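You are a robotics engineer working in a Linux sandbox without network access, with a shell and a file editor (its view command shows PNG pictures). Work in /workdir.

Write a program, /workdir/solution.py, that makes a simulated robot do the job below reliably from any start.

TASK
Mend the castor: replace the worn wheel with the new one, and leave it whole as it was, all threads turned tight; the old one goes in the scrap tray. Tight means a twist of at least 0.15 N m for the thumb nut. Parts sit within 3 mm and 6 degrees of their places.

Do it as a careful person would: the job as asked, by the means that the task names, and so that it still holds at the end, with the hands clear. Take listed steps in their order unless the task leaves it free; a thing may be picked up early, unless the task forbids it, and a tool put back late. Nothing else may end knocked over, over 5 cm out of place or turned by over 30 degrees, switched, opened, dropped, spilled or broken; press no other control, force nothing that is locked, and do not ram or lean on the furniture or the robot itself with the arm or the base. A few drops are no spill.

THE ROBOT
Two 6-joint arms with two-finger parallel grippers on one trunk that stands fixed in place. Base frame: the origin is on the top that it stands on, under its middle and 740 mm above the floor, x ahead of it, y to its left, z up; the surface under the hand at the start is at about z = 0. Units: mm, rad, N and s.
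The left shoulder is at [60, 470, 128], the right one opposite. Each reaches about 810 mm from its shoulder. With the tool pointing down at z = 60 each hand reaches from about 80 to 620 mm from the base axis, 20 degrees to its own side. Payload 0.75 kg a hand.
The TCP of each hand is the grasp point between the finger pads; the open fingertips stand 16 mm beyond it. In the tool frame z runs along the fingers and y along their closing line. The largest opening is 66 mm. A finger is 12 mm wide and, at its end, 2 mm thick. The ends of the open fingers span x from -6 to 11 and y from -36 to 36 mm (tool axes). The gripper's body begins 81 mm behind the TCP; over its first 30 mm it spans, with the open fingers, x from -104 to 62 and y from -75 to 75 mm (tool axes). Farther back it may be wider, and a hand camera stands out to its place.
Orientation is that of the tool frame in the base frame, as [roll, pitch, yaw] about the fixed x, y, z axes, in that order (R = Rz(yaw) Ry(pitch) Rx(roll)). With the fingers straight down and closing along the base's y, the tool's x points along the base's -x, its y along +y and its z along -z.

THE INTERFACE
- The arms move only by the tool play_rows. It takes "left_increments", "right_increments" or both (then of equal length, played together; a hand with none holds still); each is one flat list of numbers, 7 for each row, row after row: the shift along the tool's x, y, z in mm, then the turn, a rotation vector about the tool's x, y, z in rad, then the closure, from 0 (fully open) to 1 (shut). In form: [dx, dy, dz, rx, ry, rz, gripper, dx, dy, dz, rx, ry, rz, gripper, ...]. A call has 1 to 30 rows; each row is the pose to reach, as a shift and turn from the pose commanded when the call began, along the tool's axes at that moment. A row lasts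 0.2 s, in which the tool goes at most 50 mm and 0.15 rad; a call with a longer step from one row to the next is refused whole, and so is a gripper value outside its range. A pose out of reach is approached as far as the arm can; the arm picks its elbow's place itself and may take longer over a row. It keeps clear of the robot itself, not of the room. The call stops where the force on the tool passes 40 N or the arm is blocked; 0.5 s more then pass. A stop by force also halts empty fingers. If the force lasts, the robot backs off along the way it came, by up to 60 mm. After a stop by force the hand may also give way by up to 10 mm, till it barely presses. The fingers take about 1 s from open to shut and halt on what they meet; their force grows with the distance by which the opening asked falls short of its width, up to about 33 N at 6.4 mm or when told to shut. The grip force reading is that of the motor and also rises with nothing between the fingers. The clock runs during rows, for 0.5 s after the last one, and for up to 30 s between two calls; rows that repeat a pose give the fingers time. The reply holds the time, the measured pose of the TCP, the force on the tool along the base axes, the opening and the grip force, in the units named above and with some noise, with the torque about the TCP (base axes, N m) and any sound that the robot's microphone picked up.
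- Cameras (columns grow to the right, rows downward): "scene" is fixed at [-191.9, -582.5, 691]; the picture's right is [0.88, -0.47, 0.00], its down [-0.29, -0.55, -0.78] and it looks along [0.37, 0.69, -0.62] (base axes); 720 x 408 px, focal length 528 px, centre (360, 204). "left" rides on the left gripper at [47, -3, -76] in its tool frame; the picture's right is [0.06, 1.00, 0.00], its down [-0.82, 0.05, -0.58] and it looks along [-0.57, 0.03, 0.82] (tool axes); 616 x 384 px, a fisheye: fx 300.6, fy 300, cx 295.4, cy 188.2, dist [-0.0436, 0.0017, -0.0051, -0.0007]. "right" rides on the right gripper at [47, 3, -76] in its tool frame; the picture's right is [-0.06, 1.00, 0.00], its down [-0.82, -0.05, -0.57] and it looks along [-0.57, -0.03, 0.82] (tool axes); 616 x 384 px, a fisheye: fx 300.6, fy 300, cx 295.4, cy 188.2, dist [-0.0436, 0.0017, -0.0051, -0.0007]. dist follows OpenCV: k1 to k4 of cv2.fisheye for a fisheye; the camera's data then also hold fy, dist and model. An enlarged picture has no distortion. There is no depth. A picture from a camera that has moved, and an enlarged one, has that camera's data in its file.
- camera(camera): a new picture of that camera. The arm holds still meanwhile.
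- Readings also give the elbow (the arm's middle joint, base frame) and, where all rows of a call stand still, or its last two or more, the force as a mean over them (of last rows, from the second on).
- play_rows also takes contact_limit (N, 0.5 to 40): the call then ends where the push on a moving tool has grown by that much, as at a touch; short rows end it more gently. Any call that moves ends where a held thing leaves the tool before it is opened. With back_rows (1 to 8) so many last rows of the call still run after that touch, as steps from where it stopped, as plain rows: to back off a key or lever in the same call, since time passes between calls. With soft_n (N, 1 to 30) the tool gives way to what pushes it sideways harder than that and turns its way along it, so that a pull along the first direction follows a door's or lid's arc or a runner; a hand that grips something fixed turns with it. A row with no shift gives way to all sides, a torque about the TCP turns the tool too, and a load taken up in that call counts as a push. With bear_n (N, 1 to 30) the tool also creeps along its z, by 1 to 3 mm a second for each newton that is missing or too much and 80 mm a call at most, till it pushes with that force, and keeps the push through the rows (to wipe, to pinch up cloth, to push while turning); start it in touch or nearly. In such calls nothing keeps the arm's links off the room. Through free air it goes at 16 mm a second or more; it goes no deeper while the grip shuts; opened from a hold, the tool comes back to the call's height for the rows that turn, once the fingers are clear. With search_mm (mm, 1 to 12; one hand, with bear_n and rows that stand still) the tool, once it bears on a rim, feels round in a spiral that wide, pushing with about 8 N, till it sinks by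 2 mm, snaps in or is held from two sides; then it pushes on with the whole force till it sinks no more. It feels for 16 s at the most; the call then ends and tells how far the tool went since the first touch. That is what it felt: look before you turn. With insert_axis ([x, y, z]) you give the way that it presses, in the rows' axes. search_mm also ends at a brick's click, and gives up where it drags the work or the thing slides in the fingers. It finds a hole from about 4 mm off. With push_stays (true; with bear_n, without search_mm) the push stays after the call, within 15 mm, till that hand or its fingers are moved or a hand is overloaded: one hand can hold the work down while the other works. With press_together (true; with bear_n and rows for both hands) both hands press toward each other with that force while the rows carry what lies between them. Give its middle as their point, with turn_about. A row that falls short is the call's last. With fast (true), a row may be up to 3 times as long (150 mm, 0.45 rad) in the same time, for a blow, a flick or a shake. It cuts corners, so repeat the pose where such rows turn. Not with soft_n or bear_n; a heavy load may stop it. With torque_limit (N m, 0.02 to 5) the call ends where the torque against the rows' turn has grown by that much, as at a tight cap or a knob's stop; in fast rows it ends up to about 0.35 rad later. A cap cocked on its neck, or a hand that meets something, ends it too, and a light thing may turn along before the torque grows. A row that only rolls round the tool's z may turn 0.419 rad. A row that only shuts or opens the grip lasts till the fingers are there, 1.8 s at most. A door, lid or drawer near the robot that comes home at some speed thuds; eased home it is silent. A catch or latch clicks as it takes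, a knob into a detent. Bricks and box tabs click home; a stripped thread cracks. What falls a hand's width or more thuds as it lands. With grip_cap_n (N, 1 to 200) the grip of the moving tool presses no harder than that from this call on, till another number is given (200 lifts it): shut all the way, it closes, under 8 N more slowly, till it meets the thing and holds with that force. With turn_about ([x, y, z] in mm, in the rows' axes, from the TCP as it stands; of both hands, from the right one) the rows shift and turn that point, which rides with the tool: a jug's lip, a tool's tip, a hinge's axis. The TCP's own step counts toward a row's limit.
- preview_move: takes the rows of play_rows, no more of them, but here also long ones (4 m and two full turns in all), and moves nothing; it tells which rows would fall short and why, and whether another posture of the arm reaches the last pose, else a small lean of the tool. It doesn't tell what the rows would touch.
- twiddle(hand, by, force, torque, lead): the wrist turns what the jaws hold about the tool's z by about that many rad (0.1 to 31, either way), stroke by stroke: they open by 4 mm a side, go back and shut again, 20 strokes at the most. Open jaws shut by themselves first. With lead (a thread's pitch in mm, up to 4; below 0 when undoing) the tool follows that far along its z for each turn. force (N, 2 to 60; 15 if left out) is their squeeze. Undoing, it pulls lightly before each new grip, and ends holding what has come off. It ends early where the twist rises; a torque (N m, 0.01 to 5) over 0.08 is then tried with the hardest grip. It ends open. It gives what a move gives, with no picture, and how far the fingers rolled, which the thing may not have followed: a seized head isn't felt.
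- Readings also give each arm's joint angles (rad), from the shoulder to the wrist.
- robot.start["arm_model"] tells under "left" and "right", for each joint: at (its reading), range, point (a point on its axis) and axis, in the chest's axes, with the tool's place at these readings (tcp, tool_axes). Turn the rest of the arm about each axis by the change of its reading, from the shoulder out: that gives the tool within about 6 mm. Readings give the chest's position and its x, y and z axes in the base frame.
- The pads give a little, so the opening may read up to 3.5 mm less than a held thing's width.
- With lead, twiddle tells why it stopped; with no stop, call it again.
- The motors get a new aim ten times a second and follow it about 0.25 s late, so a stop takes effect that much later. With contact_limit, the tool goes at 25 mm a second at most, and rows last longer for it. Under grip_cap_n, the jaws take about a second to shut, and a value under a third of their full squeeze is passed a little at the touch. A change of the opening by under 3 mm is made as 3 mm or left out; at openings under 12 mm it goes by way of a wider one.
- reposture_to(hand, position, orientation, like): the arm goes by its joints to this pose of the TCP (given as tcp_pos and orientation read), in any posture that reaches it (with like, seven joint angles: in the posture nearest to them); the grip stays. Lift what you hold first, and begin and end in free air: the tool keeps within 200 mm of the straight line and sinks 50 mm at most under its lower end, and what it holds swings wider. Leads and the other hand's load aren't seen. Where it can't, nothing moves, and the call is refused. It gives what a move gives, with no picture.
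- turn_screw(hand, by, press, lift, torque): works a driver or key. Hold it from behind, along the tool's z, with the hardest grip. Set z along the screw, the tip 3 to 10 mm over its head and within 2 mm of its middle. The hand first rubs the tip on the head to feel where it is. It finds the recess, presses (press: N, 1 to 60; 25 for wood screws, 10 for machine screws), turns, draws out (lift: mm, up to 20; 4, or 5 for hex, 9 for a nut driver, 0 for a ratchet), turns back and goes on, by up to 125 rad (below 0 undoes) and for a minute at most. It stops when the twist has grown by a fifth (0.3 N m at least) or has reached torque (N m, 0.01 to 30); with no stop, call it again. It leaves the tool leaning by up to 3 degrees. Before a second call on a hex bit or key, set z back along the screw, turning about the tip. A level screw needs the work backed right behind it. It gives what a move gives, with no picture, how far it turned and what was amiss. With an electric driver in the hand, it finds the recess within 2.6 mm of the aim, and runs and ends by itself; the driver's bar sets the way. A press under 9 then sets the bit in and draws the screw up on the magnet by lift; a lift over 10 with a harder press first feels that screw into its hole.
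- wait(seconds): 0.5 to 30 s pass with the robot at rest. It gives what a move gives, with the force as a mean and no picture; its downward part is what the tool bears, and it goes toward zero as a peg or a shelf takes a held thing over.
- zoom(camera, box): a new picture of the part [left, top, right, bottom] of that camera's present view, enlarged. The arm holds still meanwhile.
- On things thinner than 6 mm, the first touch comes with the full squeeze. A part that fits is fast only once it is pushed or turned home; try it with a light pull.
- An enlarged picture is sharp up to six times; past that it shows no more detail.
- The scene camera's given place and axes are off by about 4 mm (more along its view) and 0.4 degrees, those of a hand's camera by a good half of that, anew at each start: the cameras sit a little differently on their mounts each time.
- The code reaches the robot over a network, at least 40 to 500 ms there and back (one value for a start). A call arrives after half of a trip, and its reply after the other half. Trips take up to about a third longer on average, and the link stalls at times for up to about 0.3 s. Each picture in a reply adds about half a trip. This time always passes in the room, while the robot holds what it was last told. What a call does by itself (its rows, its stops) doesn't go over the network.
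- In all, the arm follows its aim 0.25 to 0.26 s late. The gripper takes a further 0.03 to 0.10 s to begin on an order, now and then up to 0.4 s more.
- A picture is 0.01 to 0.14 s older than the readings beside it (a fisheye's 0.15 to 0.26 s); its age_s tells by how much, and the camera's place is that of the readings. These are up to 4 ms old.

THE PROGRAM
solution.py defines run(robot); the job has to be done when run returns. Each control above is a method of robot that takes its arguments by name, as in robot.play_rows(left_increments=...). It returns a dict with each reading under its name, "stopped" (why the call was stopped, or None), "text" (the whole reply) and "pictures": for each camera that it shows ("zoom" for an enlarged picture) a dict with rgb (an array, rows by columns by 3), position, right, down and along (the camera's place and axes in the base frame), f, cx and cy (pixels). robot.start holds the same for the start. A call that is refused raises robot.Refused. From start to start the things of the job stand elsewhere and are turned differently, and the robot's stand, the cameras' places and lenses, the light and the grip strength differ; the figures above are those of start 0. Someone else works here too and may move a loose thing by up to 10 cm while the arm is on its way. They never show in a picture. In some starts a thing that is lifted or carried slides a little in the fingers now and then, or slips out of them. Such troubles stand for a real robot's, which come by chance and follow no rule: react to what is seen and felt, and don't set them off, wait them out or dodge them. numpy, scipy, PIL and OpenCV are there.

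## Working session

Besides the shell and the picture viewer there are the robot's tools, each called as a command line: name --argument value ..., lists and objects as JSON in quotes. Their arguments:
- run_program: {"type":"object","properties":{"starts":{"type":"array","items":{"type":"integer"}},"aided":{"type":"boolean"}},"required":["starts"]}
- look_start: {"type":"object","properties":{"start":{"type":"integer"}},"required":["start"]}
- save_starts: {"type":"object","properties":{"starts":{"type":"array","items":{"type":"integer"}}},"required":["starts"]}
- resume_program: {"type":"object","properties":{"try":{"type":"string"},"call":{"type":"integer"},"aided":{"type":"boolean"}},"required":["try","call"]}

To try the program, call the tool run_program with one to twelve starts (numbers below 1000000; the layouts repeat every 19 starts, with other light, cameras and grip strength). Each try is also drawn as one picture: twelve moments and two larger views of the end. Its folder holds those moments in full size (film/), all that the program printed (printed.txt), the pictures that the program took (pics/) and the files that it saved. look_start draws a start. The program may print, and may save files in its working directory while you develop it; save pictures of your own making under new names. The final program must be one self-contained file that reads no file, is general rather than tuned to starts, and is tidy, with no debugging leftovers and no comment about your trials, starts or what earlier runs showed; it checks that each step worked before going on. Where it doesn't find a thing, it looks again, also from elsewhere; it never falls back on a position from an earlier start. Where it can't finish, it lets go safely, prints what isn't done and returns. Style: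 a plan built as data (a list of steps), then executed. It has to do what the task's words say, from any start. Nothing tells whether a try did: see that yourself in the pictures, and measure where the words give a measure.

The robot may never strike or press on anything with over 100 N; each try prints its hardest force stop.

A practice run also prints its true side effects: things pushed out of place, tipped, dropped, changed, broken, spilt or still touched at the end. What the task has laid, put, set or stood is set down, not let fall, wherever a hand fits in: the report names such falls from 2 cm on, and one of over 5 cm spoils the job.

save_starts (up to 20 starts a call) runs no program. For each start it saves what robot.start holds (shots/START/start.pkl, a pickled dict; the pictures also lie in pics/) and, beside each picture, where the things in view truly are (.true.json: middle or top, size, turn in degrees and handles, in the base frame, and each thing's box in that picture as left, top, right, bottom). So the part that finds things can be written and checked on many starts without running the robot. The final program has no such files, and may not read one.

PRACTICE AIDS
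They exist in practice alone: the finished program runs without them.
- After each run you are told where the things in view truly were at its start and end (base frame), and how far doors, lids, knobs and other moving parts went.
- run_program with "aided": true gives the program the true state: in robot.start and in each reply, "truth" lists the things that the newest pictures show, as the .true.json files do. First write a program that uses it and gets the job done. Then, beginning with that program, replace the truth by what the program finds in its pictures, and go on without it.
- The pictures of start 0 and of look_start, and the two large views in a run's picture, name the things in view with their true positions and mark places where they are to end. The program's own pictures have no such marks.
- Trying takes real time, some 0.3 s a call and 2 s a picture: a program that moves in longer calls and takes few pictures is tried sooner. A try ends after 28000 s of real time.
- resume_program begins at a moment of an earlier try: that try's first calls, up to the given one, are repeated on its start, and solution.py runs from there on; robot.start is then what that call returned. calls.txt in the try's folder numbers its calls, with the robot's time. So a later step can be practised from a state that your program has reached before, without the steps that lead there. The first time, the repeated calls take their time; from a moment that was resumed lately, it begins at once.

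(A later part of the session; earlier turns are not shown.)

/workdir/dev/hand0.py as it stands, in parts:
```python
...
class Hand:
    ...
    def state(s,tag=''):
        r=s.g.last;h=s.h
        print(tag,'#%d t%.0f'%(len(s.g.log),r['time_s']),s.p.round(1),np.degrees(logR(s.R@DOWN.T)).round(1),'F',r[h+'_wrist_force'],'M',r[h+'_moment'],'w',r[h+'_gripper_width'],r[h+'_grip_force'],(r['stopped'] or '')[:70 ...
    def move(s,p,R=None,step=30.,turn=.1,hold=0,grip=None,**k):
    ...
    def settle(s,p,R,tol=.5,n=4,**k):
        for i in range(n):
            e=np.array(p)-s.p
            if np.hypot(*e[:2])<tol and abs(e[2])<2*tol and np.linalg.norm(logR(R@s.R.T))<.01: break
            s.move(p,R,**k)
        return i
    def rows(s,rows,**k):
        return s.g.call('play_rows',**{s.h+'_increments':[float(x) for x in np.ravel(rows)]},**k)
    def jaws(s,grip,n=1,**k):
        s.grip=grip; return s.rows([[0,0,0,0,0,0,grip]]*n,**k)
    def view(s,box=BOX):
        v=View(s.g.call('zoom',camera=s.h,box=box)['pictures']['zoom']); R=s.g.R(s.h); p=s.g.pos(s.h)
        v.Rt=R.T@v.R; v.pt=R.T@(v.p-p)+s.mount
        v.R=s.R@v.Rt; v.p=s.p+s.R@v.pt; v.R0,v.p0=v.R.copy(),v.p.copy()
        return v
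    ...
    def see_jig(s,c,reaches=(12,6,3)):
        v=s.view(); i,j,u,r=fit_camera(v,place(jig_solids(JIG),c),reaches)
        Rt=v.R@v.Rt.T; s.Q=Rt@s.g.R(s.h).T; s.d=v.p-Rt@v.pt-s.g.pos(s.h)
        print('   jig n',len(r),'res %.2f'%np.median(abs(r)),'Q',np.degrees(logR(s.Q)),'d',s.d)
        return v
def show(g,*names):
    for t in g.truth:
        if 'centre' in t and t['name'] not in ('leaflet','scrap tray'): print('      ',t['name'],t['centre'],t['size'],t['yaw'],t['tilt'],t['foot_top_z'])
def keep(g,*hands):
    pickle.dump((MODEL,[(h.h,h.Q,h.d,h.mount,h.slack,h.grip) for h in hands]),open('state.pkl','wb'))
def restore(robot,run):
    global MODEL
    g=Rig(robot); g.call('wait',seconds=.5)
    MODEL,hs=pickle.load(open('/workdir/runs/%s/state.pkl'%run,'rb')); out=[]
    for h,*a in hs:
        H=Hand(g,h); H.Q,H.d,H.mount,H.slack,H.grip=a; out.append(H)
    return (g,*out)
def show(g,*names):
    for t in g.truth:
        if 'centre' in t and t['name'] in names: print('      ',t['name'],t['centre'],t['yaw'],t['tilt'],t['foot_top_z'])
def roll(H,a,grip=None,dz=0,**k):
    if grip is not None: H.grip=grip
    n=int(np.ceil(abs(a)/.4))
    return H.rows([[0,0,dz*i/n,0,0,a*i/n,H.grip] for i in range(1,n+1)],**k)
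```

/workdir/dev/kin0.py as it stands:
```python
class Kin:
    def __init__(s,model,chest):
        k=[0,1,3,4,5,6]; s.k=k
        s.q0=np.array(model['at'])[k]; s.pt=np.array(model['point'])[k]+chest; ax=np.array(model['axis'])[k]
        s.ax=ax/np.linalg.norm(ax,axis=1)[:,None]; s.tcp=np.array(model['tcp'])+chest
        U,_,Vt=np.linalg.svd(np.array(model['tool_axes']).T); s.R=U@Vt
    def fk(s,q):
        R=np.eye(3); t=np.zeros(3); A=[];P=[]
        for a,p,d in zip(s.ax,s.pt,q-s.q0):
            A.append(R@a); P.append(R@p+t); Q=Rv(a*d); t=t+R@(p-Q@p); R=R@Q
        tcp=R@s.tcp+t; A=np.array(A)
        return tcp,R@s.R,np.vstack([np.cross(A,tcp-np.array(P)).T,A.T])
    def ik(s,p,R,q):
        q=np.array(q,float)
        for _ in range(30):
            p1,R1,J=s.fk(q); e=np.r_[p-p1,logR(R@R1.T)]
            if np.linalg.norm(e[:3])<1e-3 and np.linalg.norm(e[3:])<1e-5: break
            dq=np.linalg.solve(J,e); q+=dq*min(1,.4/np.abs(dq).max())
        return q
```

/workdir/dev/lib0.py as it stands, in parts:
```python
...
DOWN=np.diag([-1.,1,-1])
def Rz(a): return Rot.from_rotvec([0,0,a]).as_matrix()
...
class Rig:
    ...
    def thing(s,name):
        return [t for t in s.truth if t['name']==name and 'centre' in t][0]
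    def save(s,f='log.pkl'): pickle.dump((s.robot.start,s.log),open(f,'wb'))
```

```bash
cd /workdir; for f in e8 e9 e10 e11; do echo "### $f"; cat dev/$f.py; done; cat dev/off.py dev/sheet.py; cat runs/015_start3/printed.txt | cut -c1-260 | tail -70
```

```text
### e8
def run(robot):
    g,L,H=restore(robot,'009_start3'); c=np.array([240,-20,0.])
    rng=np.random.default_rng(1); K=H.K
    def joints(dqs):
        q=H.q(); cp,cR,_=K.fk(q); rows=[]
        for dq in dqs:
            p,R,_=K.fk(q+dq); rows.append([*(cR.T@(p-cp)),*logR(cR.T@R),0])
        H.rows(rows)
    def full(p): return K.ik(p-H.d,H.Q.T@DOWN,H.q())-H.q()
    def part(p,idx):
        J=K.fk(H.q())[2][:3,idx]; dq=np.zeros(6); dq[idx]=np.linalg.solve(J,p-H.p); return dq
    AMP=np.array([.005,.035,-.018,.008,.008,.008])
    def dith(dq,amp=AMP): return [dq+amp*a for a in (1,-1,.85,-.7,.55,-.45,.35,-.25,.15,-.08,0)]
    W=np.array([0,0,0,1,1,0.])
    S={'plain':lambda p,i:joints([full(p)]),
       'dither':lambda p,i:joints(dith(full(p))),
       'dither2+wrist':lambda p,i:joints(dith(full(p)) if i<2 else [part(p,[1,3,4])]),
       'dither2+wristdither':lambda p,i:joints(dith(full(p)) if i<2 else dith(part(p,[1,3,4]),AMP*W)),
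       }
    for name,f in S.items():
        E=[]
        for k in range(6):
            p=c+[0,0,125]+rng.normal(size=3)*[6,6,3]
            joints([full(p+[0,0,25])]*2); joints([full(p)]*2); e=[H.p-p]
            for i in range(5): f(p,i); e.append(H.p-p)
            E.append(e)
        E=np.array(E); print(name,'\n  lat',np.sqrt(np.mean(E[...,0]**2+E[...,1]**2,0)),'max',np.hypot(E[...,0],E[...,1]).max(0),'\n  z  ',np.sqrt(np.mean(E[...,2]**2,0)))
### e9
def run(robot):
    g,L,H=restore(robot,'009_start3'); c=np.array([240,-20,0.])
    H.move(c+[0,0,125],DOWN); H.jaws(.42)
    for a in (1.5,-2,-2,4):
        roll(H,a); H.state('roll q7=%.2f'%H.q()[5]); H.see_jig(c)
    R=Rz(-1.5)@DOWN
    H.settle(c+[0,0,110],R,step=8); H.settle(c+[0,0,101],R,step=4); H.state('at')
    for i in range(16):
        H.jaws(1,1); 
        if i==0: H.state('shut')
        roll(H,-4.,dz=0); H.state('turned'); show(g,'thumb nut')
        nz=g.thing('thumb nut')['foot_top_z'][0]
        if nz>=91 or i%4==0: H.view([240,60,360,200])
        if nz>=93: break
        H.jaws(.42); roll(H,4.); 
        H.settle(c+[0,0,nz+18.5],R,tol=.9,n=3,step=4); H.state('   back')
    keep(g,L,H)
### e10
def run(robot):
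    g,L,H=restore(robot,'013_start3'); c=np.array([240,-20,0.]); off=np.array([2.,0,0])
    def V(n): return np.array(g.thing(n)['centre'])*[1,1,0]
    def put(n,spot,z):
        H.move([*spot[:2],H.p[2]],DOWN); H.move([*spot[:2],z+25],DOWN,step=20); H.settle([*spot[:2],z+15],DOWN,tol=1.5)
        H.move([*spot[:2],z-14],DOWN,step=2,contact_limit=5); H.state('put'); show(g,n)
        H.jaws(max(0,1-(g.last['right_gripper_width']+14)/66)); H.move([*spot[:2],70],DOWN,step=15); H.view(); show(g,n); H.move([*spot[:2],140],DOWN)
    H.jaws(1); H.move(c+[0,0,135],H.R,step=4); H.state('nut up'); show(g,'thumb nut'); H.move(c+[0,0,135],DOWN); H.see_jig(c)
    put('thumb nut',[300,-140],18)
    H.move(c+[0,0,140],DOWN,grip=0); H.see_jig(c); H.jaws(.33)
    H.settle(c+off+[0,0,105],DOWN,step=8,tol=1); H.see_jig(c); H.settle(c+off+[0,0,92],DOWN,step=4,tol=1); H.state('spacer'); H.jaws(1); H.state(); H.view()
    H.move(c+off+[0,0,135],DOWN,step=3); H.state('up'); show(g,'spacer'); H.see_jig(c)
    put('spacer',[380,-150],18)
    H.move(c+[0,0,140],DOWN,grip=0); H.see_jig(c)
    H.settle(c+off+[0,0,100],DOWN,step=8,tol=1); H.see_jig(c); H.settle(c+off+[0,0,73],DOWN,step=4,tol=1); H.state('wheel'); H.jaws(1); H.state(); H.view()
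    H.move(c+off+[0,0,135],DOWN,step=3); H.state('up'); show(g,'worn wheel'); H.see_jig(c)
    put('worn wheel',[240,-280],25)
    for p in ([0,0,140],[-40,0,120],[0,0,120]):
        H.settle(c+p,DOWN,tol=2); H.see_jig(c)
    H.view([240,60,360,200])
    H.move([250,-300,200],DOWN)
    # the left hand fits the new wheel
    L.calibrate(); L.move(c+[0,0,200],DOWN); L.see_jig(c,(40,20,10,5,3)); L.move(c+[0,0,140],DOWN); L.see_jig(c)
    w=V('new wheel'); L.move(w+[0,0,140],DOWN); L.view(); L.settle(w+off+[0,0,60],DOWN,tol=1); L.view()
    L.settle(w+off+[0,0,21],DOWN,tol=1,step=5); L.state('at wheel'); L.view(); L.jaws(1); L.state(); show(g,'new wheel')
    L.move(w+[0,0,135],DOWN); L.move(c+off+[0,0,135],DOWN); L.see_jig(c); L.settle(c+off+[0,0,122],DOWN,n=6); L.see_jig(c); L.state('over'); show(g,'new wheel')
    keep(g,L,H)
### e11
def run(robot):
    g,L,H=restore(robot,'014_start3'); c=np.array([240,-20,0.]); off=np.array([2.,0,0])
    def V(n): return np.array(g.thing(n)['centre'])*[1,1,0]
    L.move(c+off+[0,0,55],DOWN,step=3,contact_limit=8); L.state('wheel on'); show(g,'new wheel'); L.view()
    L.jaws(0); L.move(c+[0,0,140],DOWN,step=10); L.see_jig(c); show(g,'new wheel'); L.move([250,350,200],DOWN)
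    def pick(n,z,grip,o):
        w=V(n); H.move(w+[0,0,140],DOWN,grip=grip); H.settle(w+o+[0,0,45],DOWN,tol=1,step=20); H.view(); H.settle(w+o+[0,0,z],DOWN,tol=1,step=5); H.state('at '+n)
        H.jaws(1); H.state(); H.view(); H.move(w+[0,0,140],DOWN); H.move(c+[0,0,140],DOWN); H.see_jig(c); show(g,n)
    pick('spacer',18,.3,off)
    H.settle(c+off+[0,0,118],DOWN,n=6); H.see_jig(c); H.state('over'); show(g,'spacer')
    H.move(c+off+[0,0,75],DOWN,step=3,contact_limit=8); H.state('spacer on'); show(g,'spacer')
    H.jaws(.3); H.move(c+[0,0,140],DOWN,step=10); H.see_jig(c); show(g,'spacer')
    pick('thumb nut',18.5,.4,off*0)
    R=Rz(2.5)@DOWN; H.move(c+[0,0,130],R); H.see_jig(c)
    H.settle(c+[0,0,120],R,n=6); H.see_jig(c); H.state('over'); show(g,'thumb nut')
    H.move(c+[0,0,95],R,step=2,contact_limit=5); H.state('nut on'); show(g,'thumb nut')
    for i in range(14):
        r=roll(H,4.,torque_limit=.25); H.state('turned'); show(g,'thumb nut')
        if r['stopped']: break
        nz=g.thing('thumb nut')['foot_top_z'][0]
        H.jaws(.42); roll(H,-4.); 
        H.settle(c+[0,0,nz+18.5],R,tol=.9,n=3,step=4); H.jaws(1)
    keep(g,L,H)
import json,glob,sys
from PIL import Image
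exec(open('/workdir/dev/lib0.py').read()); exec(open('/workdir/dev/vis0.py').read())
def load(f):
    f=f.rsplit('.',1)[0]; d=json.load(open(f+'.json')); d['rgb']=np.array(Image.open(f+'.png').convert('RGB')); return d
def sheet(ims,cols,out):
    H=max(i.shape[0] for i in ims);W=max(i.shape[1] for i in ims)
    S=np.zeros((H*((len(ims)+cols-1)//cols),W*cols,3),np.uint8)
    for k,i in enumerate(ims): S[H*(k//cols):H*(k//cols)+i.shape[0],W*(k%cols):W*(k%cols)+i.shape[1]]=i
    Image.fromarray(S).save(out)
import sys,glob,numpy as np
from PIL import Image, ImageDraw
# usage: sheet.py out cols gamma files...
out,cols,gam=sys.argv[1],int(sys.argv[2]),float(sys.argv[3])
fs=sys.argv[4:]
ims=[Image.open(f).convert('RGB') for f in fs]
W=max(i.width for i in ims);H=max(i.height for i in ims)
rows=(len(ims)+cols-1)//cols
S=Image.new('RGB',(W*cols,H*rows))
for k,i in enumerate(ims):
    a=(255*(np.array(i)/255.)**gam).astype('uint8'); i=Image.fromarray(a)
    ImageDraw.Draw(i).text((4,2),fs[k].split('/')[-1],fill=(255,255,0))
    S.paste(i,(W*(k%cols),H*(k//cols)))
S.save(out)
wheel on #2 t333 [241.4 -20.1 116.1] [-0.5 -0.1  0. ] F [-2.9, 10.6, -3.0] M [-0.22, -0.03, 0.02] w 56.2 32.9 stopped in row 8 (left hand): the force on the tool changed by as much 
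       new wheel [240.0, -20.0, 106.0] -48.0 1 [95.0, 118.0]
   jig n 528 res 0.13 Q [ 2.98 -1.03 -2.82] d [ 2.62  5.81 -3.49]
       new wheel [240.0, -20.0, 63.0] -46.0 0 [52.0, 74.0]
at spacer #15 t349 [ 381.3 -150.5   18. ] [-0.1 -0.3  0. ] F [-2.2, -1.8, 0.3] M [0.06, 0.02, -0.02] w 45.9 0.0  
 #16 t350 [ 381.1 -150.8   17.1] [-0.2 -0.   0. ] F [-2.6, -3.0, 1.7] M [0.11, -0.14, 0.01] w 28.6 32.4  
   jig n 423 res 0.12 Q [1.08 0.88 3.45] d [-4.71  2.38 -1.88]
       spacer [236.0, -19.0, 132.0] -70.0 0 [127.0, 136.0]
   jig n 469 res 0.14 Q [1.17 0.89 3.33] d [-4.41  2.5  -1.49]
over #23 t356 [242.3 -19.4 117.7] [ 0.1 -0.3 -0.2] F [-0.5, 0.3, 1.7] M [-0.18, 0.04, 0.03] w 28.6 33.2  
       spacer [240.0, -20.0, 104.0] -71.0 1 [100.0, 108.0]
spacer on #24 t360 [242.8 -20.2  91.3] [ 0.1  0.1 -0.5] F [-1.0, -0.6, 0.1] M [0.17, -0.14, 0.02] w 28.6 32.8 stopped in row 12 (right hand): the force on the tool changed by as mu 
       spacer [240.0, -20.0, 78.0] -71.0 1 [74.0, 82.0]
   jig n 513 res 0.13 Q [1.19 0.94 3.43] d [-4.35  2.56 -1.79]
       spacer [240.0, -20.0, 78.0] -71.0 0 [74.0, 82.0]
at thumb nut #32 t370 [ 305.  -136.5   17.2] [ 0.2 -0.1  0.1] F [-0.2, 0.8, 2.0] M [-0.07, 0.13, -0.03] w 39.7 0.0  
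 #33 t371 [ 304.7 -137.    16.5] [ 0.1 -0.   0.1] F [-1.6, -1.2, 3.5] M [-0.02, 0.02, 0.02] w 24.0 32.6  
   jig n 325 res 0.14 Q [0.83 0.77 3.45] d [-5.27  2.84 -1.69]
       thumb nut [293.0, -157.0, 6.0] 30.0 0 [0.0, 11.0]
   jig n 275 res 0.05 Q [1.31 0.74 3.34] d [-2.31  0.8  -1.76]
   jig n 254 res 0.07 Q [1.31 0.7  3.33] d [-2.31  0.88 -1.62]
over #46 t387 [240.5 -19.4 122.3] [  0.4  -0.1 143. ] F [-0.1, 0.6, -3.8] M [0.11, -0.1, 0.06] w 0.0 25.5  
       thumb nut [293.0, -157.0, 6.0] 30.0 0 [0.0, 11.0]
nut on #47 t389 [240.9 -18.7 122.5] [  0.6  -0.6 143. ] F [-1.6, -1.0, -0.6] M [0.12, -0.12, 0.01] w 0.0 25.7 stopped in row 1 (right hand): the force on the tool changed by as muc 
       thumb nut [293.0, -157.0, 6.0] 30.0 0 [0.0, 11.0]
turned #48 t392 [241.3 -18.2 121.5] [  0.5   0.5 -85.9] F [0.2, 0.7, -0.3] M [0.01, 0.01, 0.0] w 0.0 25.8  
       thumb nut [293.0, -157.0, 6.0] 30.0 0 [0.0, 11.0]
turned #55 t408 [239.6 -19.7  96.9] [ 2.2 -4.  96.4] F [-1.6, -1.2, 0.5] M [0.38, 0.26, -0.22] w 7.3 33.3 stopped in row 3 (right hand): the torque grew by the amount asked; th ['stops so far: 3, the hardest at 48 N']
       thumb nut [293.0, -157.0, 6.0] 30.0 0 [0.0, 11.0]
```

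View /workdir/start0/pics/000_scene.png

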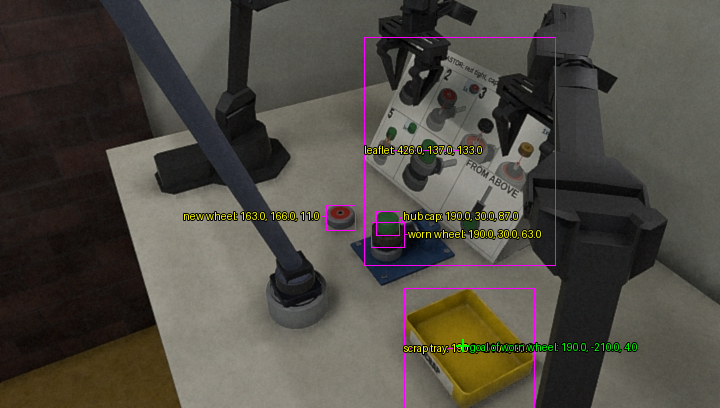

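```bash
cd /workdir; ls runs/015_start3/pics/*.png runs/014_start3/pics/*.png | tr '\n' ' '; python3 dev/sheet.py v/a.png 4 0.7 $(ls runs/015_start3/pics/*zoom*.png | tail -12); python3 -c "
from PIL import Image
i=Image.open('v/a.png'); i.resize((i.width*2//3,i.height*2//3)).save('v/a.png')"
```

```text
runs/014_start3/pics/188_zoom.png runs/014_start3/pics/198_zoom.png runs/014_start3/pics/201_zoom.png runs/014_start3/pics/206_zoom.png runs/014_start3/pics/211_zoom.png runs/014_start3/pics/213_zoom.png runs/014_start3/pics/221_zoom.png runs/014_start3/pics/224_zoom.png runs/014_start3/pics/229_zoom.png runs/014_start3/pics/235_zoom.png runs/014_start3/pics/238_zoom.png runs/014_start3/pics/245_zoom.png runs/014_start3/pics/251_zoom.png runs/014_start3/pics/253_zoom.png runs/014_start3/pics/256_zoom.png runs/014_start3/pics/257_zoom.png runs/014_start3/pics/259_zoom.png runs/014_start3/pics/261_zoom.png runs/014_start3/pics/263_zoom.png runs/014_start3/pics/266_zoom.png runs/014_start3/pics/271_zoom.png runs/014_start3/pics/274_zoom.png runs/014_start3/pics/278_zoom.png runs/014_start3/pics/285_zoom.png runs/015_start3/pics/286_zoom.png runs/015_start3/pics/289_zoom.png runs/015_start3/pics/292_zoom.png runs/015_start3/pics/300_zoom.png runs/015_start3/pics/304_zoom.png runs/015_start3/pics/307_zoom.png runs/015_start3/pics/310_zoom.png runs/015_start3/pics/314_zoom.png runs/015_start3/pics/319_zoom.png runs/015_start3/pics/322_zoom.png runs/015_start3/pics/325_zoom.png runs/015_start3/pics/327_zoom.png runs/015_start3/pics/335_zoom.png 
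```

View /workdir/v/a.png

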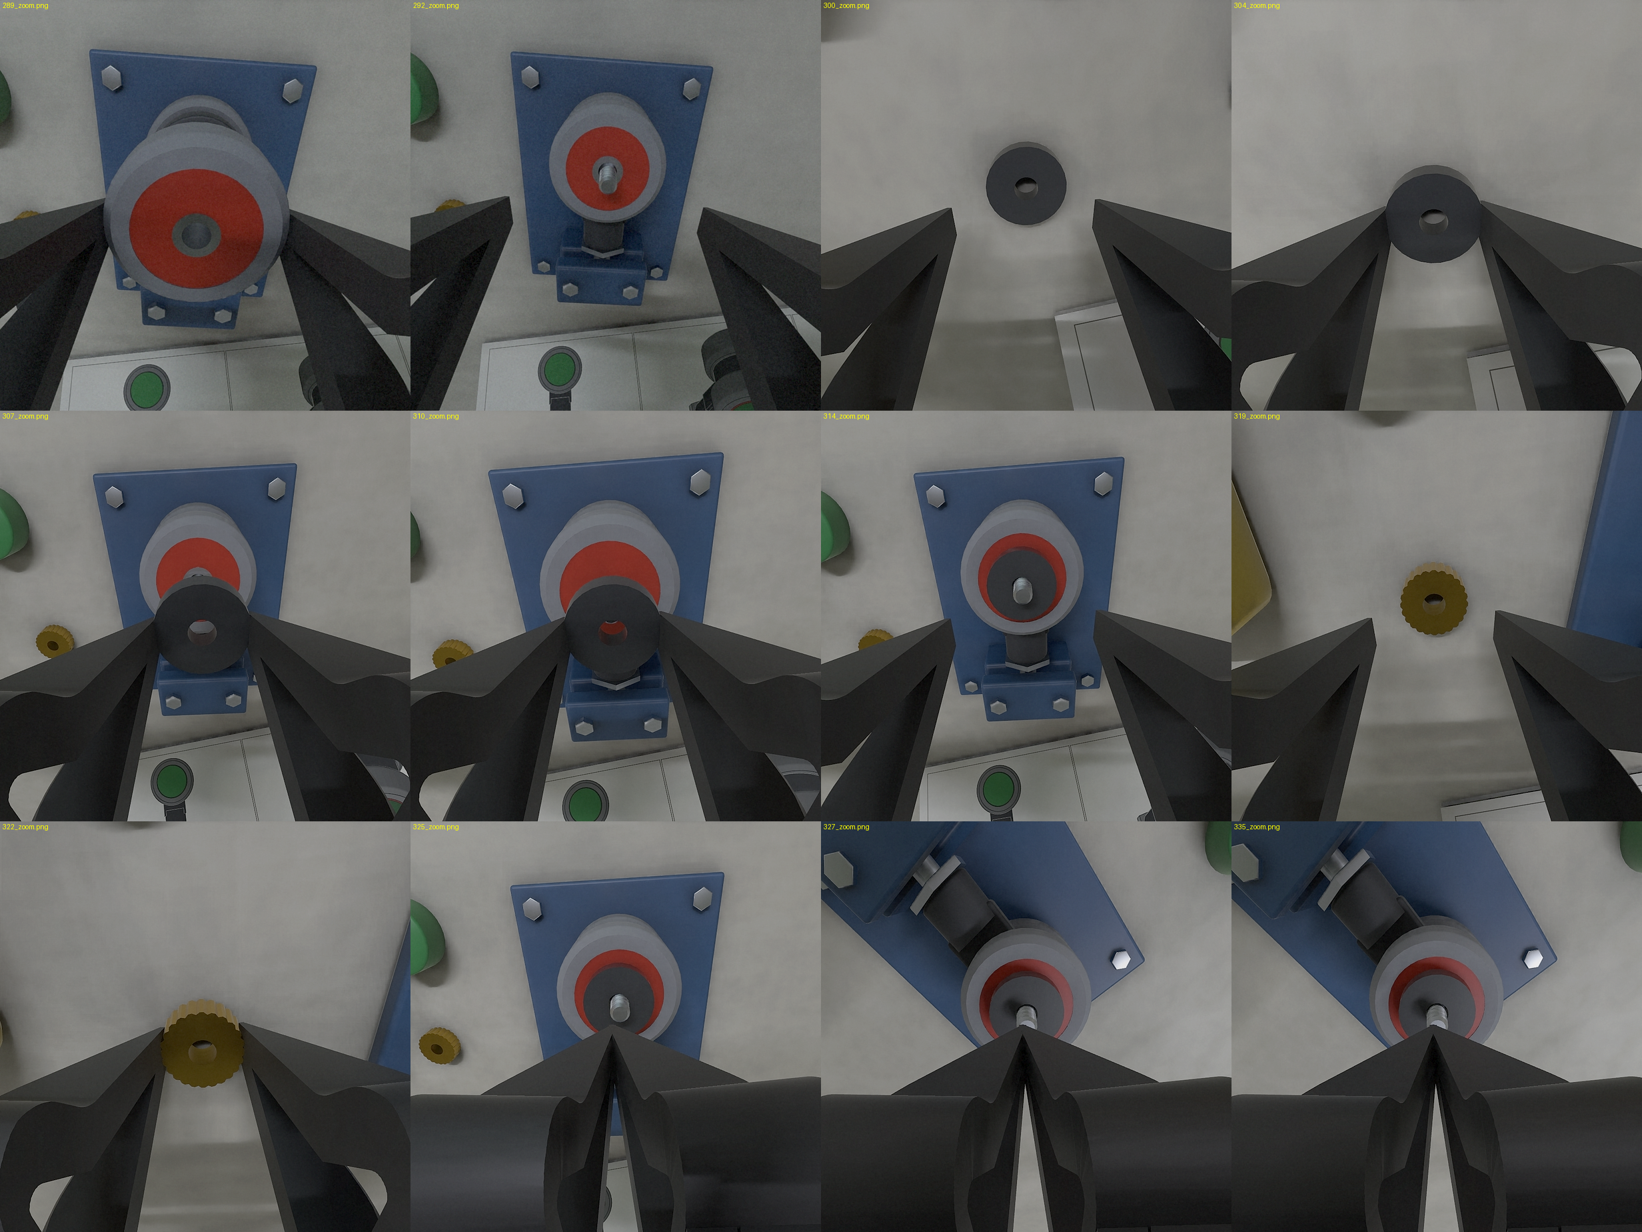

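```bash
cd /workdir; cut -c1-150 runs/015_start3/calls.txt | sed -n '245,300p'; ls runs/015_start3
```

```text
245 329.9 s wait
246 332.6 s play_rows
247 332.8 s zoom
248 334.0 s play_rows
249 335.4 s play_rows
250 335.6 s zoom
251 339.0 s play_rows
252 341.1 s play_rows
253 342.8 s play_rows
254 343.7 s play_rows
255 344.6 s play_rows
256 345.6 s play_rows
257 345.8 s zoom
258 347.8 s play_rows
259 348.9 s play_rows
260 350.0 s play_rows
261 350.2 s zoom
262 352.0 s play_rows
263 354.0 s play_rows
264 354.2 s zoom
265 355.3 s play_rows
266 356.2 s play_rows
267 356.4 s zoom
268 359.6 s play_rows
269 360.9 s play_rows
270 362.6 s play_rows
271 362.8 s zoom
272 364.8 s play_rows
273 366.8 s play_rows
274 367.7 s play_rows
275 367.9 s zoom
276 369.9 s play_rows
277 371.2 s play_rows
278 371.5 s zoom
279 373.9 s play_rows
280 375.6 s play_rows
281 375.8 s zoom
282 381.6 s play_rows
283 381.8 s zoom
284 382.8 s play_rows
285 383.7 s play_rows
286 384.6 s play_rows
287 385.5 s play_rows
288 386.4 s play_rows
289 387.3 s play_rows
290 387.5 s zoom
291 388.8 s play_rows
292 391.6 s play_rows
293 393.1 s play_rows
294 395.9 s play_rows
295 399.9 s play_rows
296 402.5 s play_rows
297 405.3 s play_rows
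298 406.7 s play_rows
299 408.2 s play_rows
calls.txt
film
film.png
pics
printed.txt
solution.py
state.pkl
```

```bash
cd /workdir; cat > dev/e12.py <<'EOF'
def run(robot):
    g,L,H=restore(robot,'015_start3'); c=np.array([240,-20,0.]); H.slack*=0; H.grip=.3
    def V(n): return np.array(g.thing(n)['centre'])*[1,1,0]
    H.see_jig(c)
    w=V('thumb nut'); o=np.array([1.,0,0])
    H.move(w+[0,0,140],DOWN,grip=.4); H.settle(w+o+[0,0,45],DOWN,tol=1,step=20); H.view(); H.settle(w+o+[0,0,18.5],DOWN,tol=1,step=5); H.state('at')
    H.jaws(1); H.state(); H.view()
    for z in (30,60,140):
        H.move(w+[0,0,z],DOWN,step=10); H.state(); show(g,'thumb nut')
    H.move(c+[0,0,140],DOWN,step=15); H.state(); H.see_jig(c); show(g,'thumb nut')
    H.settle(c+o+[0,0,120],DOWN,n=6); H.see_jig(c); H.state('over'); show(g,'thumb nut')
    keep(g,L,H)
EOF
cat > mk.sh <<'EOF'
cat dev/lib0.py dev/kin0.py dev/vis0.py dev/hand0.py dev/$1.py > solution.py
EOF
sh mk.sh e12
```

```text
(no output)
```

resume_program --try "015_start3" --call 271 --aided true

```text
start 3: the program ran to its end; ended at 386 s after 21 calls; force stops 0; side effects: castor nut is still touched; picture: runs/016_start3/film.png
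truly, at the start (base frame, mm): new wheel middle [212.0, 132.0, 11.0], turned -49.0 degrees; hub cap middle [240.0, -20.0, 87.0], turned -90.0 degrees; worn wheel middle [240.0, -20.0, 63.0], turned -90.0 degrees; scrap tray top [240.0, -260.0, 4.0], turned -90.0 degrees; leaflet middle [497.0, 86.0, 133.0], turned -77.0 degrees; scrap tray middle [240.0, -260.0, 20.0], turned -90.0 degrees
truly, at the end (base frame, mm): new wheel middle [240.0, -20.0, 63.0], turned -46.0 degrees; spacer middle [240.0, -20.0, 78.0], turned -71.0 degrees; thumb nut middle [240.0, -20.0, 108.0], turned 36.0 degrees; hub cap middle [217.0, -149.0, 13.0], turned -90.0 degrees; worn wheel middle [240.0, -280.0, 15.0], turned -87.0 degrees; scrap tray top [240.0, -280.0, 4.0], turned -89.0 degrees; leaflet middle [497.0, 86.0, 133.0], turned -77.0 degrees; scrap tray middle [240.0, -280.0, 20.0], turned -89.0 degrees
   jig n 513 res 0.11 Q [1.15 0.97 3.41] d [-4.21  2.62 -1.82]
at #7 t371 [ 306.  -136.7   17.5] [-0.4  0.2 -0. ] F [-0.7, 0.0, 2.6] M [-0.12, 0.11, -0.02] w 39.7 0.0  
 #8 t372 [ 305.9 -136.8   16.3] [-0.2  0.2 -0.1] F [1.7, 2.1, 5.0] M [-0.05, 0.18, 0.02] w 24.0 33.0  
 #10 t374 [ 304.  -139.3   23.5] [-1.   0.6  0.1] F [0.1, 1.2, -4.2] M [0.15, -0.08, -0.05] w 24.0 33.2  
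       thumb nut [303.0, -140.0, 12.0] 35.0 1 [7.0, 18.0]
 #11 t375 [ 304.4 -137.6   60.9] [ 0.4 -0.2  0.1] F [0.6, 0.2, -4.8] M [0.18, -0.08, -0.03] w 24.0 33.1  
       thumb nut [303.0, -137.0, 50.0] 35.0 1 [45.0, 56.0]
 #12 t378 [ 304.4 -137.7  142.4] [ 0.3 -0.3 -0.2] F [0.9, 0.4, -3.8] M [0.14, -0.1, 0.01] w 24.0 33.0  
       thumb nut [302.0, -138.0, 132.0] 35.0 1 [126.0, 138.0]
 #13 t380 [239.9 -20.1 147.2] [ 0.7 -0.6  0.3] F [-3.1, -7.2, -2.5] M [0.14, 0.02, 0.01] w 24.0 33.5  
   jig n 405 res 0.12 Q [1.07 0.77 3.44] d [-4.74  2.24 -1.79]
       thumb nut [238.0, -20.0, 137.0] 36.0 1 [131.0, 143.0]
   jig n 442 res 0.13 Q [1.16 0.9  3.32] d [-4.17  2.55 -1.55]
over #21 t386 [242.2 -20.5 118.7] [-0.2  0.4 -0.2] F [1.9, 3.3, -2.2] M [-0.11, 0.09, -0.03] w 24.0 32.7  
       thumb nut [240.0, -20.0, 108.0] 36.0 1 [102.0, 113.0]
```

```bash
cd /workdir; tail -2 runs/016_start3/calls.txt; cat > dev/e13.py <<'EOF'
def run(robot):
    g,L,H=restore(robot,'016_start3'); c=np.array([240,-20,0.])
    H.move(c+[2,2,112],DOWN,step=3); H.state('near'); show(g,'thumb nut')
    r=H.rows([[0,0,0,0,0,0,1]]*5,bear_n=4,search_mm=4); H.state('search'); print(r['text']); show(g,'thumb nut'); H.view([240,60,360,200])
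    H.jaws(.42); H.state('open'); show(g,'thumb nut')
    roll(H,-2.); H.see_jig(c); R=H.R; R=Rz(2)@DOWN
    for i in range(16):
        nz=g.thing('thumb nut')['foot_top_z'][0]
        H.settle(c+[0,0,nz+18.5],R,tol=.9,n=3,step=4); H.state('  back'); H.jaws(1); H.state('  shut')
        r=roll(H,4.,dz=.8,torque_limit=.12); H.state('turned'); show(g,'thumb nut')
        if r['stopped']: print(r['text']); break
        H.jaws(.42); roll(H,-4.); 
    keep(g,L,H)
EOF
sh mk.sh e13
```

```text
291 385.9 s play_rows
292 386.1 s zoom
```

resume_program --try "016_start3" --call 292 --aided true

```text
start 3: the program ran to its end; ended at 505 s after 68 calls; force stops 0; side effects: castor nut is still touched; picture: runs/017_start3/film.png
truly, at the start (base frame, mm): new wheel middle [212.0, 132.0, 11.0], turned -49.0 degrees; hub cap middle [240.0, -20.0, 87.0], turned -90.0 degrees; worn wheel middle [240.0, -20.0, 63.0], turned -90.0 degrees; scrap tray top [240.0, -260.0, 4.0], turned -90.0 degrees; leaflet middle [497.0, 86.0, 133.0], turned -77.0 degrees; scrap tray middle [240.0, -260.0, 20.0], turned -90.0 degrees
truly, at the end (base frame, mm): new wheel middle [240.0, -20.0, 63.0], turned -46.0 degrees; spacer middle [240.0, -20.0, 78.0], turned -71.0 degrees; thumb nut middle [240.0, -20.0, 88.0], turned 48.0 degrees; hub cap middle [217.0, -149.0, 13.0], turned -90.0 degrees; worn wheel middle [240.0, -280.0, 15.0], turned -87.0 degrees; scrap tray top [240.0, -280.0, 4.0], turned -89.0 degrees; leaflet middle [497.0, 86.0, 133.0], turned -77.0 degrees; scrap tray middle [240.0, -280.0, 20.0], turned -89.0 degrees
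3 101.9] [  -0.8   -0.7 -103.2] F [-1.0, -2.0, -0.9] M [-0.12, 0.14, 0.07] w 24.0 33.3  ['right hand out of reach, approached as far as the arm can: row 10 (row 10: joint 6 at its end (1 is at the shoulder); short by 1.0 mm and 0.192 rad)']
       thumb nut [240.0, -20.0, 89.0] 111.0 0 [84.0, 95.0]
  back #59 t490 [239.8 -20.  102.8] [  0.2  -0.1 114.6] F [-1.6, -3.6, -0.4] M [-0.1, -0.01, 0.01] w 37.8 0.1  
  shut #60 t492 [238.6 -20.1 102.9] [  0.2   0.2 114.4] F [-2.1, -4.2, 1.6] M [0.01, 0.01, 0.05] w 24.0 33.3  
turned #61 t494 [238.9 -24.  101.7] [  -1.2   -0.5 -103.5] F [-6.3, -13.2, 5.2] M [0.07, -0.04, 0.05] w 24.0 32.7  ['right hand out of reach, approached as far as the arm can: row 10 (row 10: joint 6 at its end (1 is at the shoulder); short by 1.0 mm and 0.192 rad)']
       thumb nut [240.0, -20.0, 89.0] -104.0 0 [83.0, 94.0]
  back #66 t501 [240.7 -20.2 101.3] [ -0.1   0.1 114.2] F [0.0, 1.1, -3.0] M [0.16, -0.01, 0.01] w 37.8 0.1  
  shut #67 t502 [238.3 -19.8 101.6] [ -0.    0.2 114.3] F [2.5, 5.6, 0.3] M [-0.18, 0.08, 0.01] w 24.0 32.9  
turned #68 t505 [239.1 -23.5 101. ] [ -0.6  -0.6 -96.7] F [-1.2, 0.3, 0.4] M [-0.01, -0.13, -0.23] w 24.0 33.2 stopped in row 10 (right hand): the torque grew by the amount asked; t ['right hand out of reach, approached as far as the arm can: row 10 (row 10: joint 6 at its end (1 is at the shoulder); short by 1.0 mm and 0.192 rad)']
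       thumb nut [240.0, -20.0, 88.0] 48.0 0 [82.0, 93.0]
time_s: 505.2
left_tcp_pos: [243.6, 346.1, 205.6]
left_orientation: [-3.066, -0.018, -3.091]
left_wrist_force: [0.2, -0.3, -0.6]
left_moment: [0.0, -0.01, -0.04]
left_gripper_width: 65.9
left_grip_force: 0.1
left_joint angles: [0.527, -0.473, 0.0, 2.101, 0.073, 1.487, 0.572]
left_elbow: [-12.0, 512.0, 421.8]
right_tcp_pos: [242.4, -23.9, 102.6]
right_orientation: [3.126, 0.03, 1.396]
right_wrist_force: [-1.2, 0.3, 0.4]
right_moment: [-0.01, -0.13, -0.23]
right_gripper_width: 24.0
right_grip_force: 33.2
right_joint angles: [1.192, 0.489, 0.0, 1.292, -0.023, 1.386, 2.939]
right_elbow: [132.1, -290.0, 365.0]
right hand out of reach, approached as far as the arm can: row 10 (row 10: joint 6 at its end (1 is at the shoulder); short by 1.0 mm and 0.192 rad)
right joints allow a turn about the tool's z of: [0.0, -5.934]
chest position: [0.1, -0.0, 128.0]
chest axes: [[1.0, 0.0, 0.0], [0.0, 1.0, 0.0], [0.0, 0.0, 1.0]]
stopped in row 10 (right hand): the torque grew by the amount asked; the commanded pose is now the measured one
```

```bash
cd /workdir; cut -c1-250 runs/017_start3/printed.txt | head -75
```

```text
near #2 t389 [243.4 -18.3 115.9] [ 0.2 -0.  -0.1] F [0.6, 0.6, 1.4] M [-0.12, 0.09, 0.02] w 24.0 33.1  
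       thumb nut [241.0, -18.0, 102.0] 36.0 0 [96.0, 108.0]
search #3 t401 [242.3 -20.1 109.3] [ 0.  -0.2  0. ] F [2.3, 5.3, 5.6] M [-0.19, 0.12, 0.0] w 24.0 33.2 stopped in row 5 (right hand): it sank and bears again, or is held fro ['the right tool went since the first touch: [-1.0, -1.7, -4.2]']
time_s: 400.7
left_tcp_pos: [243.7, 346.1, 205.4]
left_orientation: [-3.066, -0.019, -3.091]
left_wrist_force: [0.3, 0.9, -0.1]
left_mean force: [0.35, -0.16, -0.01]
left_moment: [0.05, 0.0, 0.01]
left_gripper_width: 65.9
left_grip_force: 0.0
left_joint angles: [0.527, -0.471, 0.0, 2.101, 0.073, 1.487, 0.572]
left_elbow: [-12.0, 512.0, 421.8]
right_tcp_pos: [246.5, -22.7, 110.8]
right_orientation: [-3.122, 0.019, 3.084]
right_wrist_force: [2.3, 5.3, 5.6]
right_mean force: [-0.4, -1.23, 6.23]
right_moment: [-0.19, 0.12, 0.0]
right_gripper_width: 24.0
right_grip_force: 33.2
right_joint angles: [1.185, 0.483, 0.0, 1.272, -0.023, 1.396, 1.248]
right_elbow: [132.0, -292.0, 365.9]
right joints allow a turn about the tool's z of: [1.745, -4.189]
the right tool went since the first touch: [-1.0, -1.7, -4.2]
chest position: [0.1, -0.0, 128.0]
chest axes: [[1.0, 0.0, 0.0], [0.0, 1.0, 0.0], [0.0, 0.0, 1.0]]
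stopped in row 5 (right hand): it sank and bears again, or is held from two sides; the commanded pose is now the measured one
       thumb nut [240.0, -20.0, 95.0] 36.0 0 [90.0, 101.0]
open #5 t402 [242.3 -19.5 108.3] [ 0.3 -0.3  0. ] F [1.5, 3.3, 1.8] M [-0.15, 0.07, 0.0] w 37.8 0.0  
       thumb nut [240.0, -20.0, 95.0] 36.0 0 [90.0, 101.0]
   jig n 275 res 0.09 Q [1.05 0.7  3.28] d [-3.31  0.38 -1.65]
  back #10 t407 [239.9 -19.  109.5] [  0.2  -0.1 114.8] F [-1.9, -5.4, -1.0] M [0.06, -0.12, 0.0] w 37.8 0.1  
  shut #11 t408 [238.1 -18.8 109. ] [  0.1   0.1 114.9] F [-1.2, -2.4, 3.7] M [-0.09, 0.03, 0.03] w 24.6 33.0  
turned #12 t412 [238.9 -24.4 108.1] [  -1.3   -0.8 -103.4] F [-3.5, -10.2, 7.8] M [-0.28, 0.06, 0.04] w 24.0 33.5  ['right hand out of reach, approached as far as the arm can: row 10 (row 10: joint 6 at its end (1 is at the shoulder); short by 1.0 mm
       thumb nut [240.0, -20.0, 95.0] -176.0 0 [89.0, 100.0]
  back #17 t419 [240.  -22.1 106.4] [ -0.2   0.3 114.2] F [-0.8, -3.7, -2.2] M [0.1, -0.08, 0.05] w 37.8 0.2  
  shut #18 t420 [239.5 -22.1 106.5] [ -0.1   0.4 114.2] F [-1.1, -2.6, 0.1] M [0.04, 0.03, 0.0] w 23.8 32.9  
turned #19 t423 [239.6 -21.8 105.9] [  -0.4   -0.2 -103.2] F [-2.6, -5.8, 0.3] M [0.17, -0.12, 0.04] w 23.8 33.3  ['right hand out of reach, approached as far as the arm can: row 10 (row 10: joint 6 at its end (1 is at the shoulder); short by 1.0 mm 
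       thumb nut [240.0, -20.0, 94.0] -33.0 0 [88.0, 99.0]
  back #22 t428 [240.8 -20.  107.4] [ -0.1  -0.2 115. ] F [-0.4, -2.4, -0.1] M [0.15, 0.0, 0.0] w 37.8 0.0  
  shut #23 t430 [238.4 -20.3 105.8] [  0.1   0.1 115. ] F [0.3, 3.5, 6.4] M [-0.2, 0.08, 0.04] w 24.3 33.3  
turned #24 t432 [239.  -23.9 105. ] [  -1.    -0.6 -103.3] F [-3.8, -6.7, 3.1] M [0.01, -0.05, 0.08] w 24.0 33.0  ['right hand out of reach, approached as far as the arm can: row 10 (row 10: joint 6 at its end (1 is at the shoulder); short by 1.0 mm 
       thumb nut [240.0, -20.0, 93.0] 111.0 0 [88.0, 99.0]
  back #29 t439 [240.  -20.  107.9] [  0.1   0.1 114.4] F [0.2, 1.6, 1.6] M [-0.14, 0.01, -0.01] w 37.8 0.0  
  shut #30 t441 [238.7 -20.4 105.2] [  0.2   0.2 114.4] F [1.7, 3.0, 4.4] M [-0.18, 0.02, -0.01] w 24.0 33.5  
turned #31 t443 [239.2 -23.8 104.4] [  -0.9   -0.3 -103.4] F [-1.2, -3.5, 5.3] M [-0.13, 0.08, 0.05] w 24.0 32.7  ['right hand out of reach, approached as far as the arm can: row 10 (row 10: joint 6 at its end (1 is at the shoulder); short by 1.0 mm 
       thumb nut [240.0, -20.0, 92.0] -105.0 0 [87.0, 98.0]
  back #34 t448 [240.3 -20.3 106.1] [ -0.   -0.1 115. ] F [-1.9, -5.6, -1.3] M [0.18, -0.04, 0.0] w 37.8 0.0  
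  shut #35 t450 [238.5 -20.  106.7] [  0.    0.2 115.1] F [-2.8, -6.7, 0.5] M [0.05, -0.04, -0.02] w 24.0 32.9  
turned #36 t452 [238.7 -24.3 105.9] [  -1.4   -0.9 -103.2] F [-3.0, -7.5, 7.6] M [-0.28, -0.03, 0.03] w 24.0 33.0  ['right hand out of reach, approached as far as the arm can: row 10 (row 10: joint 6 at its end (1 is at the shoulder); short by 1.0 mm
       thumb nut [240.0, -20.0, 92.0] 40.0 0 [86.0, 97.0]
  back #41 t459 [239.  -21.7 102. ] [ -0.1   0.4 114.4] F [0.2, 1.1, -4.0] M [0.14, -0.04, 0.01] w 37.8 0.0  
  shut #42 t460 [239.2 -21.4 104.2] [ -0.3   0.4 114.4] F [-0.6, -2.0, -0.9] M [0.16, -0.07, -0.01] w 23.8 33.2  
turned #43 t463 [239.2 -22.6 103.3] [  -0.4   -0.6 -103.2] F [-1.6, -3.6, 0.0] M [0.01, 0.02, 0.05] w 23.8 33.0  ['right hand out of reach, approached as far as the arm can: row 10 (row 10: joint 6 at its end (1 is at the shoulder); short by 1.0 mm a
       thumb nut [240.0, -20.0, 91.0] -177.0 0 [85.0, 96.0]
  back #47 t469 [239.9 -20.1 104.1] [  0.1   0.4 114.8] F [-2.6, -7.1, -1.8] M [0.13, -0.1, 0.04] w 38.9 0.0  
  shut #48 t470 [238.6 -20.6 104.3] [ -0.2   0.6 114.5] F [-3.1, -7.2, 0.5] M [0.08, 0.07, 0.0] w 24.0 33.0  
turned #49 t474 [239.  -23.4 103.3] [  -1.3   -0.6 -103.3] F [-4.6, -11.0, 3.8] M [0.0, -0.01, 0.08] w 24.0 33.4  ['right hand out of reach, approached as far as the arm can: row 10 (row 10: joint 6 at its end (1 is at the shoulder); short by 1.0 mm 
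       thumb nut [240.0, -20.0, 90.0] -32.0 0 [85.0, 96.0]
  back #53 t480 [240.5 -19.5 102.6] [ -0.3   0.  114.6] F [2.5, 5.4, -1.3] M [0.17, 0.02, 0.01] w 37.8 0.0  
  shut #54 t481 [238.6 -20.7 102.6] [ -0.5   0.2 114.3] F [2.9, 8.0, 0.5] M [-0.15, 0.13, -0.02] w 24.0 33.1  
turned #55 t485 [238.9 -23.3 101.9] [  -0.8   -0.7 -103.2] F [-1.0, -2.0, -0.9] M [-0.12, 0.14, 0.07] w 24.0 33.3  ['right hand out of reach, approached as far as the arm can: row 10 (row 10: joint 6 at its end (1 is at the shoulder); short by 1.0 mm
       thumb nut [240.0, -20.0, 89.0] 111.0 0 [84.0, 95.0]
  back #59 t490 [239.8 -20.  102.8] [  0.2  -0.1 114.6] F [-1.6, -3.6, -0.4] M [-0.1, -0.01, 0.01] w 37.8 0.1  
  shut #60 t492 [238.6 -20.1 102.9] [  0.2   0.2 114.4] F [-2.1, -4.2, 1.6] M [0.01, 0.01, 0.05] w 24.0 33.3  
turned #61 t494 [238.9 -24.  101.7] [  -1.2   -0.5 -103.5] F [-6.3, -13.2, 5.2] M [0.07, -0.04, 0.05] w 24.0 32.7  ['right hand out of reach, approached as far as the arm can: row 10 (row 10: joint 6 at its end (1 is at the shoulder); short by 1.0 mm
       thumb nut [240.0, -20.0, 89.0] -104.0 0 [83.0, 94.0]
  back #66 t501 [240.7 -20.2 101.3] [ -0.1   0.1 114.2] F [0.0, 1.1, -3.0] M [0.16, -0.01, 0.01] w 37.8 0.1  
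  shut #67 t502 [238.3 -19.8 101.6] [ -0.    0.2 114.3] F [2.5, 5.6, 0.3] M [-0.18, 0.08, 0.01] w 24.0 32.9  
turned #68 t505 [239.1 -23.5 101. ] [ -0.6  -0.6 -96.7] F [-1.2, 0.3, 0.4] M [-0.01, -0.13, -0.23] w 24.0 33.2 stopped in row 10 (right hand): the torque grew by the amount asked; t ['right hand out of reach, approached as far as the arm can: row 10 
       thumb nut [240.0, -20.0, 88.0] 48.0 0 [82.0, 93.0]
time_s: 505.2
left_tcp_pos: [243.6, 346.1, 205.6]
left_orientation: [-3.066, -0.018, -3.091]
left_wrist_force: [0.2, -0.3, -0.6]
```

```bash
cd /workdir; tail -3 runs/017_start3/calls.txt; cat > dev/e14.py <<'EOF'
def run(robot):
    g,L,H=restore(robot,'017_start3'); c=np.array([240,-20,0.])
    print(g.truth)
    H.grip=1
    roll(H,2.4); H.state('a'); show(g,'thumb nut')
    H.jaws(.42); roll(H,-2.4); H.jaws(1); H.state('b')
    for i in range(26):
        r=H.rows([[0,0,0,0,0,.14,1]]*3); H.state('step'); print('    ',r.get('right_joint angles')[6],[ (t['yaw'],t['foot_top_z']) for t in g.truth if t['name']=='thumb nut'])
    keep(g,L,H)
EOF
sh mk.sh e14
```

```text
358 501.1 s play_rows
359 502.2 s play_rows
360 505.2 s play_rows
```

resume_program --try "017_start3" --call 359 --aided true

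```text
start 3: the program ran to its end; ended at 544 s after 31 calls; force stops 0; side effects: castor nut is still touched; picture: runs/018_start3/film.png
truly, at the start (base frame, mm): new wheel middle [212.0, 132.0, 11.0], turned -49.0 degrees; hub cap middle [240.0, -20.0, 87.0], turned -90.0 degrees; worn wheel middle [240.0, -20.0, 63.0], turned -90.0 degrees; scrap tray top [240.0, -260.0, 4.0], turned -90.0 degrees; leaflet middle [497.0, 86.0, 133.0], turned -77.0 degrees; scrap tray middle [240.0, -260.0, 20.0], turned -90.0 degrees
truly, at the end (base frame, mm): new wheel middle [240.0, -20.0, 63.0], turned -46.0 degrees; spacer middle [240.0, -20.0, 78.0], turned -71.0 degrees; thumb nut middle [240.0, -20.0, 88.0], turned 35.0 degrees; hub cap middle [217.0, -149.0, 13.0], turned -90.0 degrees; worn wheel middle [240.0, -280.0, 15.0], turned -87.0 degrees; scrap tray top [240.0, -280.0, 4.0], turned -89.0 degrees; leaflet middle [497.0, 86.0, 133.0], turned -77.0 degrees; scrap tray middle [240.0, -280.0, 20.0], turned -89.0 degrees
9] F [2.6, 0.8, -3.9] M [0.19, -0.27, 0.29] w 24.0 33.2  
     0.485 [(44.0, [82.0, 93.0])]
step #15 t523 [242.4 -19.9 102.9] [ 0.2 -0.7 36.1] F [0.6, 2.4, -2.9] M [0.15, -0.27, 0.28] w 24.0 32.9  
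     0.621 [(37.0, [82.0, 93.0])]
step #16 t524 [242.6 -20.3 102.9] [ 0.1 -0.7 29.5] F [3.6, 4.0, 0.3] M [-0.03, -0.01, 0.52] w 24.3 32.8  
     0.737 [(35.0, [82.0, 93.0])]
step #17 t525 [242.5 -20.9 103.1] [ 0.  -0.7 20.1] F [2.1, 0.9, -0.8] M [0.09, -0.1, 0.36] w 24.8 33.0  
     0.899 [(35.0, [82.0, 93.0])]
step #18 t527 [242.4 -21.4 103.2] [-0.1 -0.6 11.3] F [1.7, 1.4, 0.8] M [0.0, -0.07, 0.25] w 24.6 33.0  
     1.056 [(35.0, [82.0, 93.0])]
step #19 t528 [241.9 -22.  103.2] [-0.1 -0.3  2.3] F [2.1, 1.8, 0.5] M [-0.11, 0.15, 0.05] w 24.0 33.1  
     1.21 [(35.0, [82.0, 93.0])]
step #20 t529 [243.  -22.3 103.4] [-0.1 -0.6 -3.2] F [2.5, 2.4, 0.6] M [-0.11, 0.05, 0.37] w 24.0 32.9  
     1.307 [(35.0, [82.0, 93.0])]
step #21 t530 [243.3 -22.8 103.3] [ -0.1  -0.6 -11.2] F [3.2, 3.9, 1.6] M [-0.31, 0.01, 0.5] w 24.6 33.0  
     1.442 [(35.0, [82.0, 93.0])]
step #22 t532 [244.  -23.5 103.4] [ -0.   -0.6 -20.1] F [2.8, 0.2, -0.6] M [-0.27, -0.02, 0.3] w 24.8 33.5  
     1.597 [(35.0, [82.0, 93.0])]
step #23 t533 [243.8 -24.6 103.4] [ -0.3  -0.5 -29. ] F [1.9, -1.9, 0.2] M [-0.21, -0.04, 0.18] w 24.3 32.8  
     1.752 [(35.0, [82.0, 93.0])]
step #24 t534 [242.4 -24.4 103.4] [ -0.3  -0.3 -36.8] F [0.1, -3.6, 0.0] M [-0.18, 0.11, 0.25] w 24.0 33.1  
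     1.89 [(35.0, [82.0, 93.0])]
step #25 t536 [241.2 -23.7 103.5] [ -0.3  -0.5 -43.3] F [-0.4, -7.0, 0.1] M [0.01, 0.05, 0.48] w 24.3 33.3  
     2.007 [(35.0, [82.0, 93.0])]
step #26 t537 [239.9 -22.9 103.4] [ -0.2  -0.3 -51.9] F [0.1, -5.4, 0.1] M [-0.05, 0.1, 0.33] w 24.8 33.5  
     2.157 [(35.0, [82.0, 93.0])]
step #27 t538 [239.2 -21.9 103.4] [  0.   -0.3 -60.8] F [0.7, -1.5, -0.3] M [-0.19, 0.05, 0.21] w 24.6 32.9  
     2.316 [(35.0, [82.0, 93.0])]
step #28 t540 [238.7 -20.5 103.7] [  0.3  -0.2 -68.9] F [-0.4, 0.9, -0.3] M [-0.11, 0.09, 0.18] w 24.0 32.8  
     2.459 [(35.0, [82.0, 93.0])]
step #29 t541 [238.7 -20.5 104. ] [  0.3  -0.1 -75.7] F [-0.1, -2.7, -3.1] M [0.14, -0.07, 0.39] w 23.8 33.0  
     2.576 [(35.0, [82.0, 93.0])]
step #30 t542 [238.7 -19.8 104.1] [  0.6  -0.1 -83.6] F [1.6, 1.3, -1.6] M [-0.07, 0.23, 0.44] w 24.0 33.1  
     2.717 [(35.0, [82.0, 93.0])]
step #31 t544 [239.4 -18.  104.3] [  1.1   0.3 -93.2] F [3.2, 6.3, -0.7] M [-0.06, 0.02, 0.12] w 23.2 33.0  
     2.883 [(35.0, [82.0, 93.0])]
```

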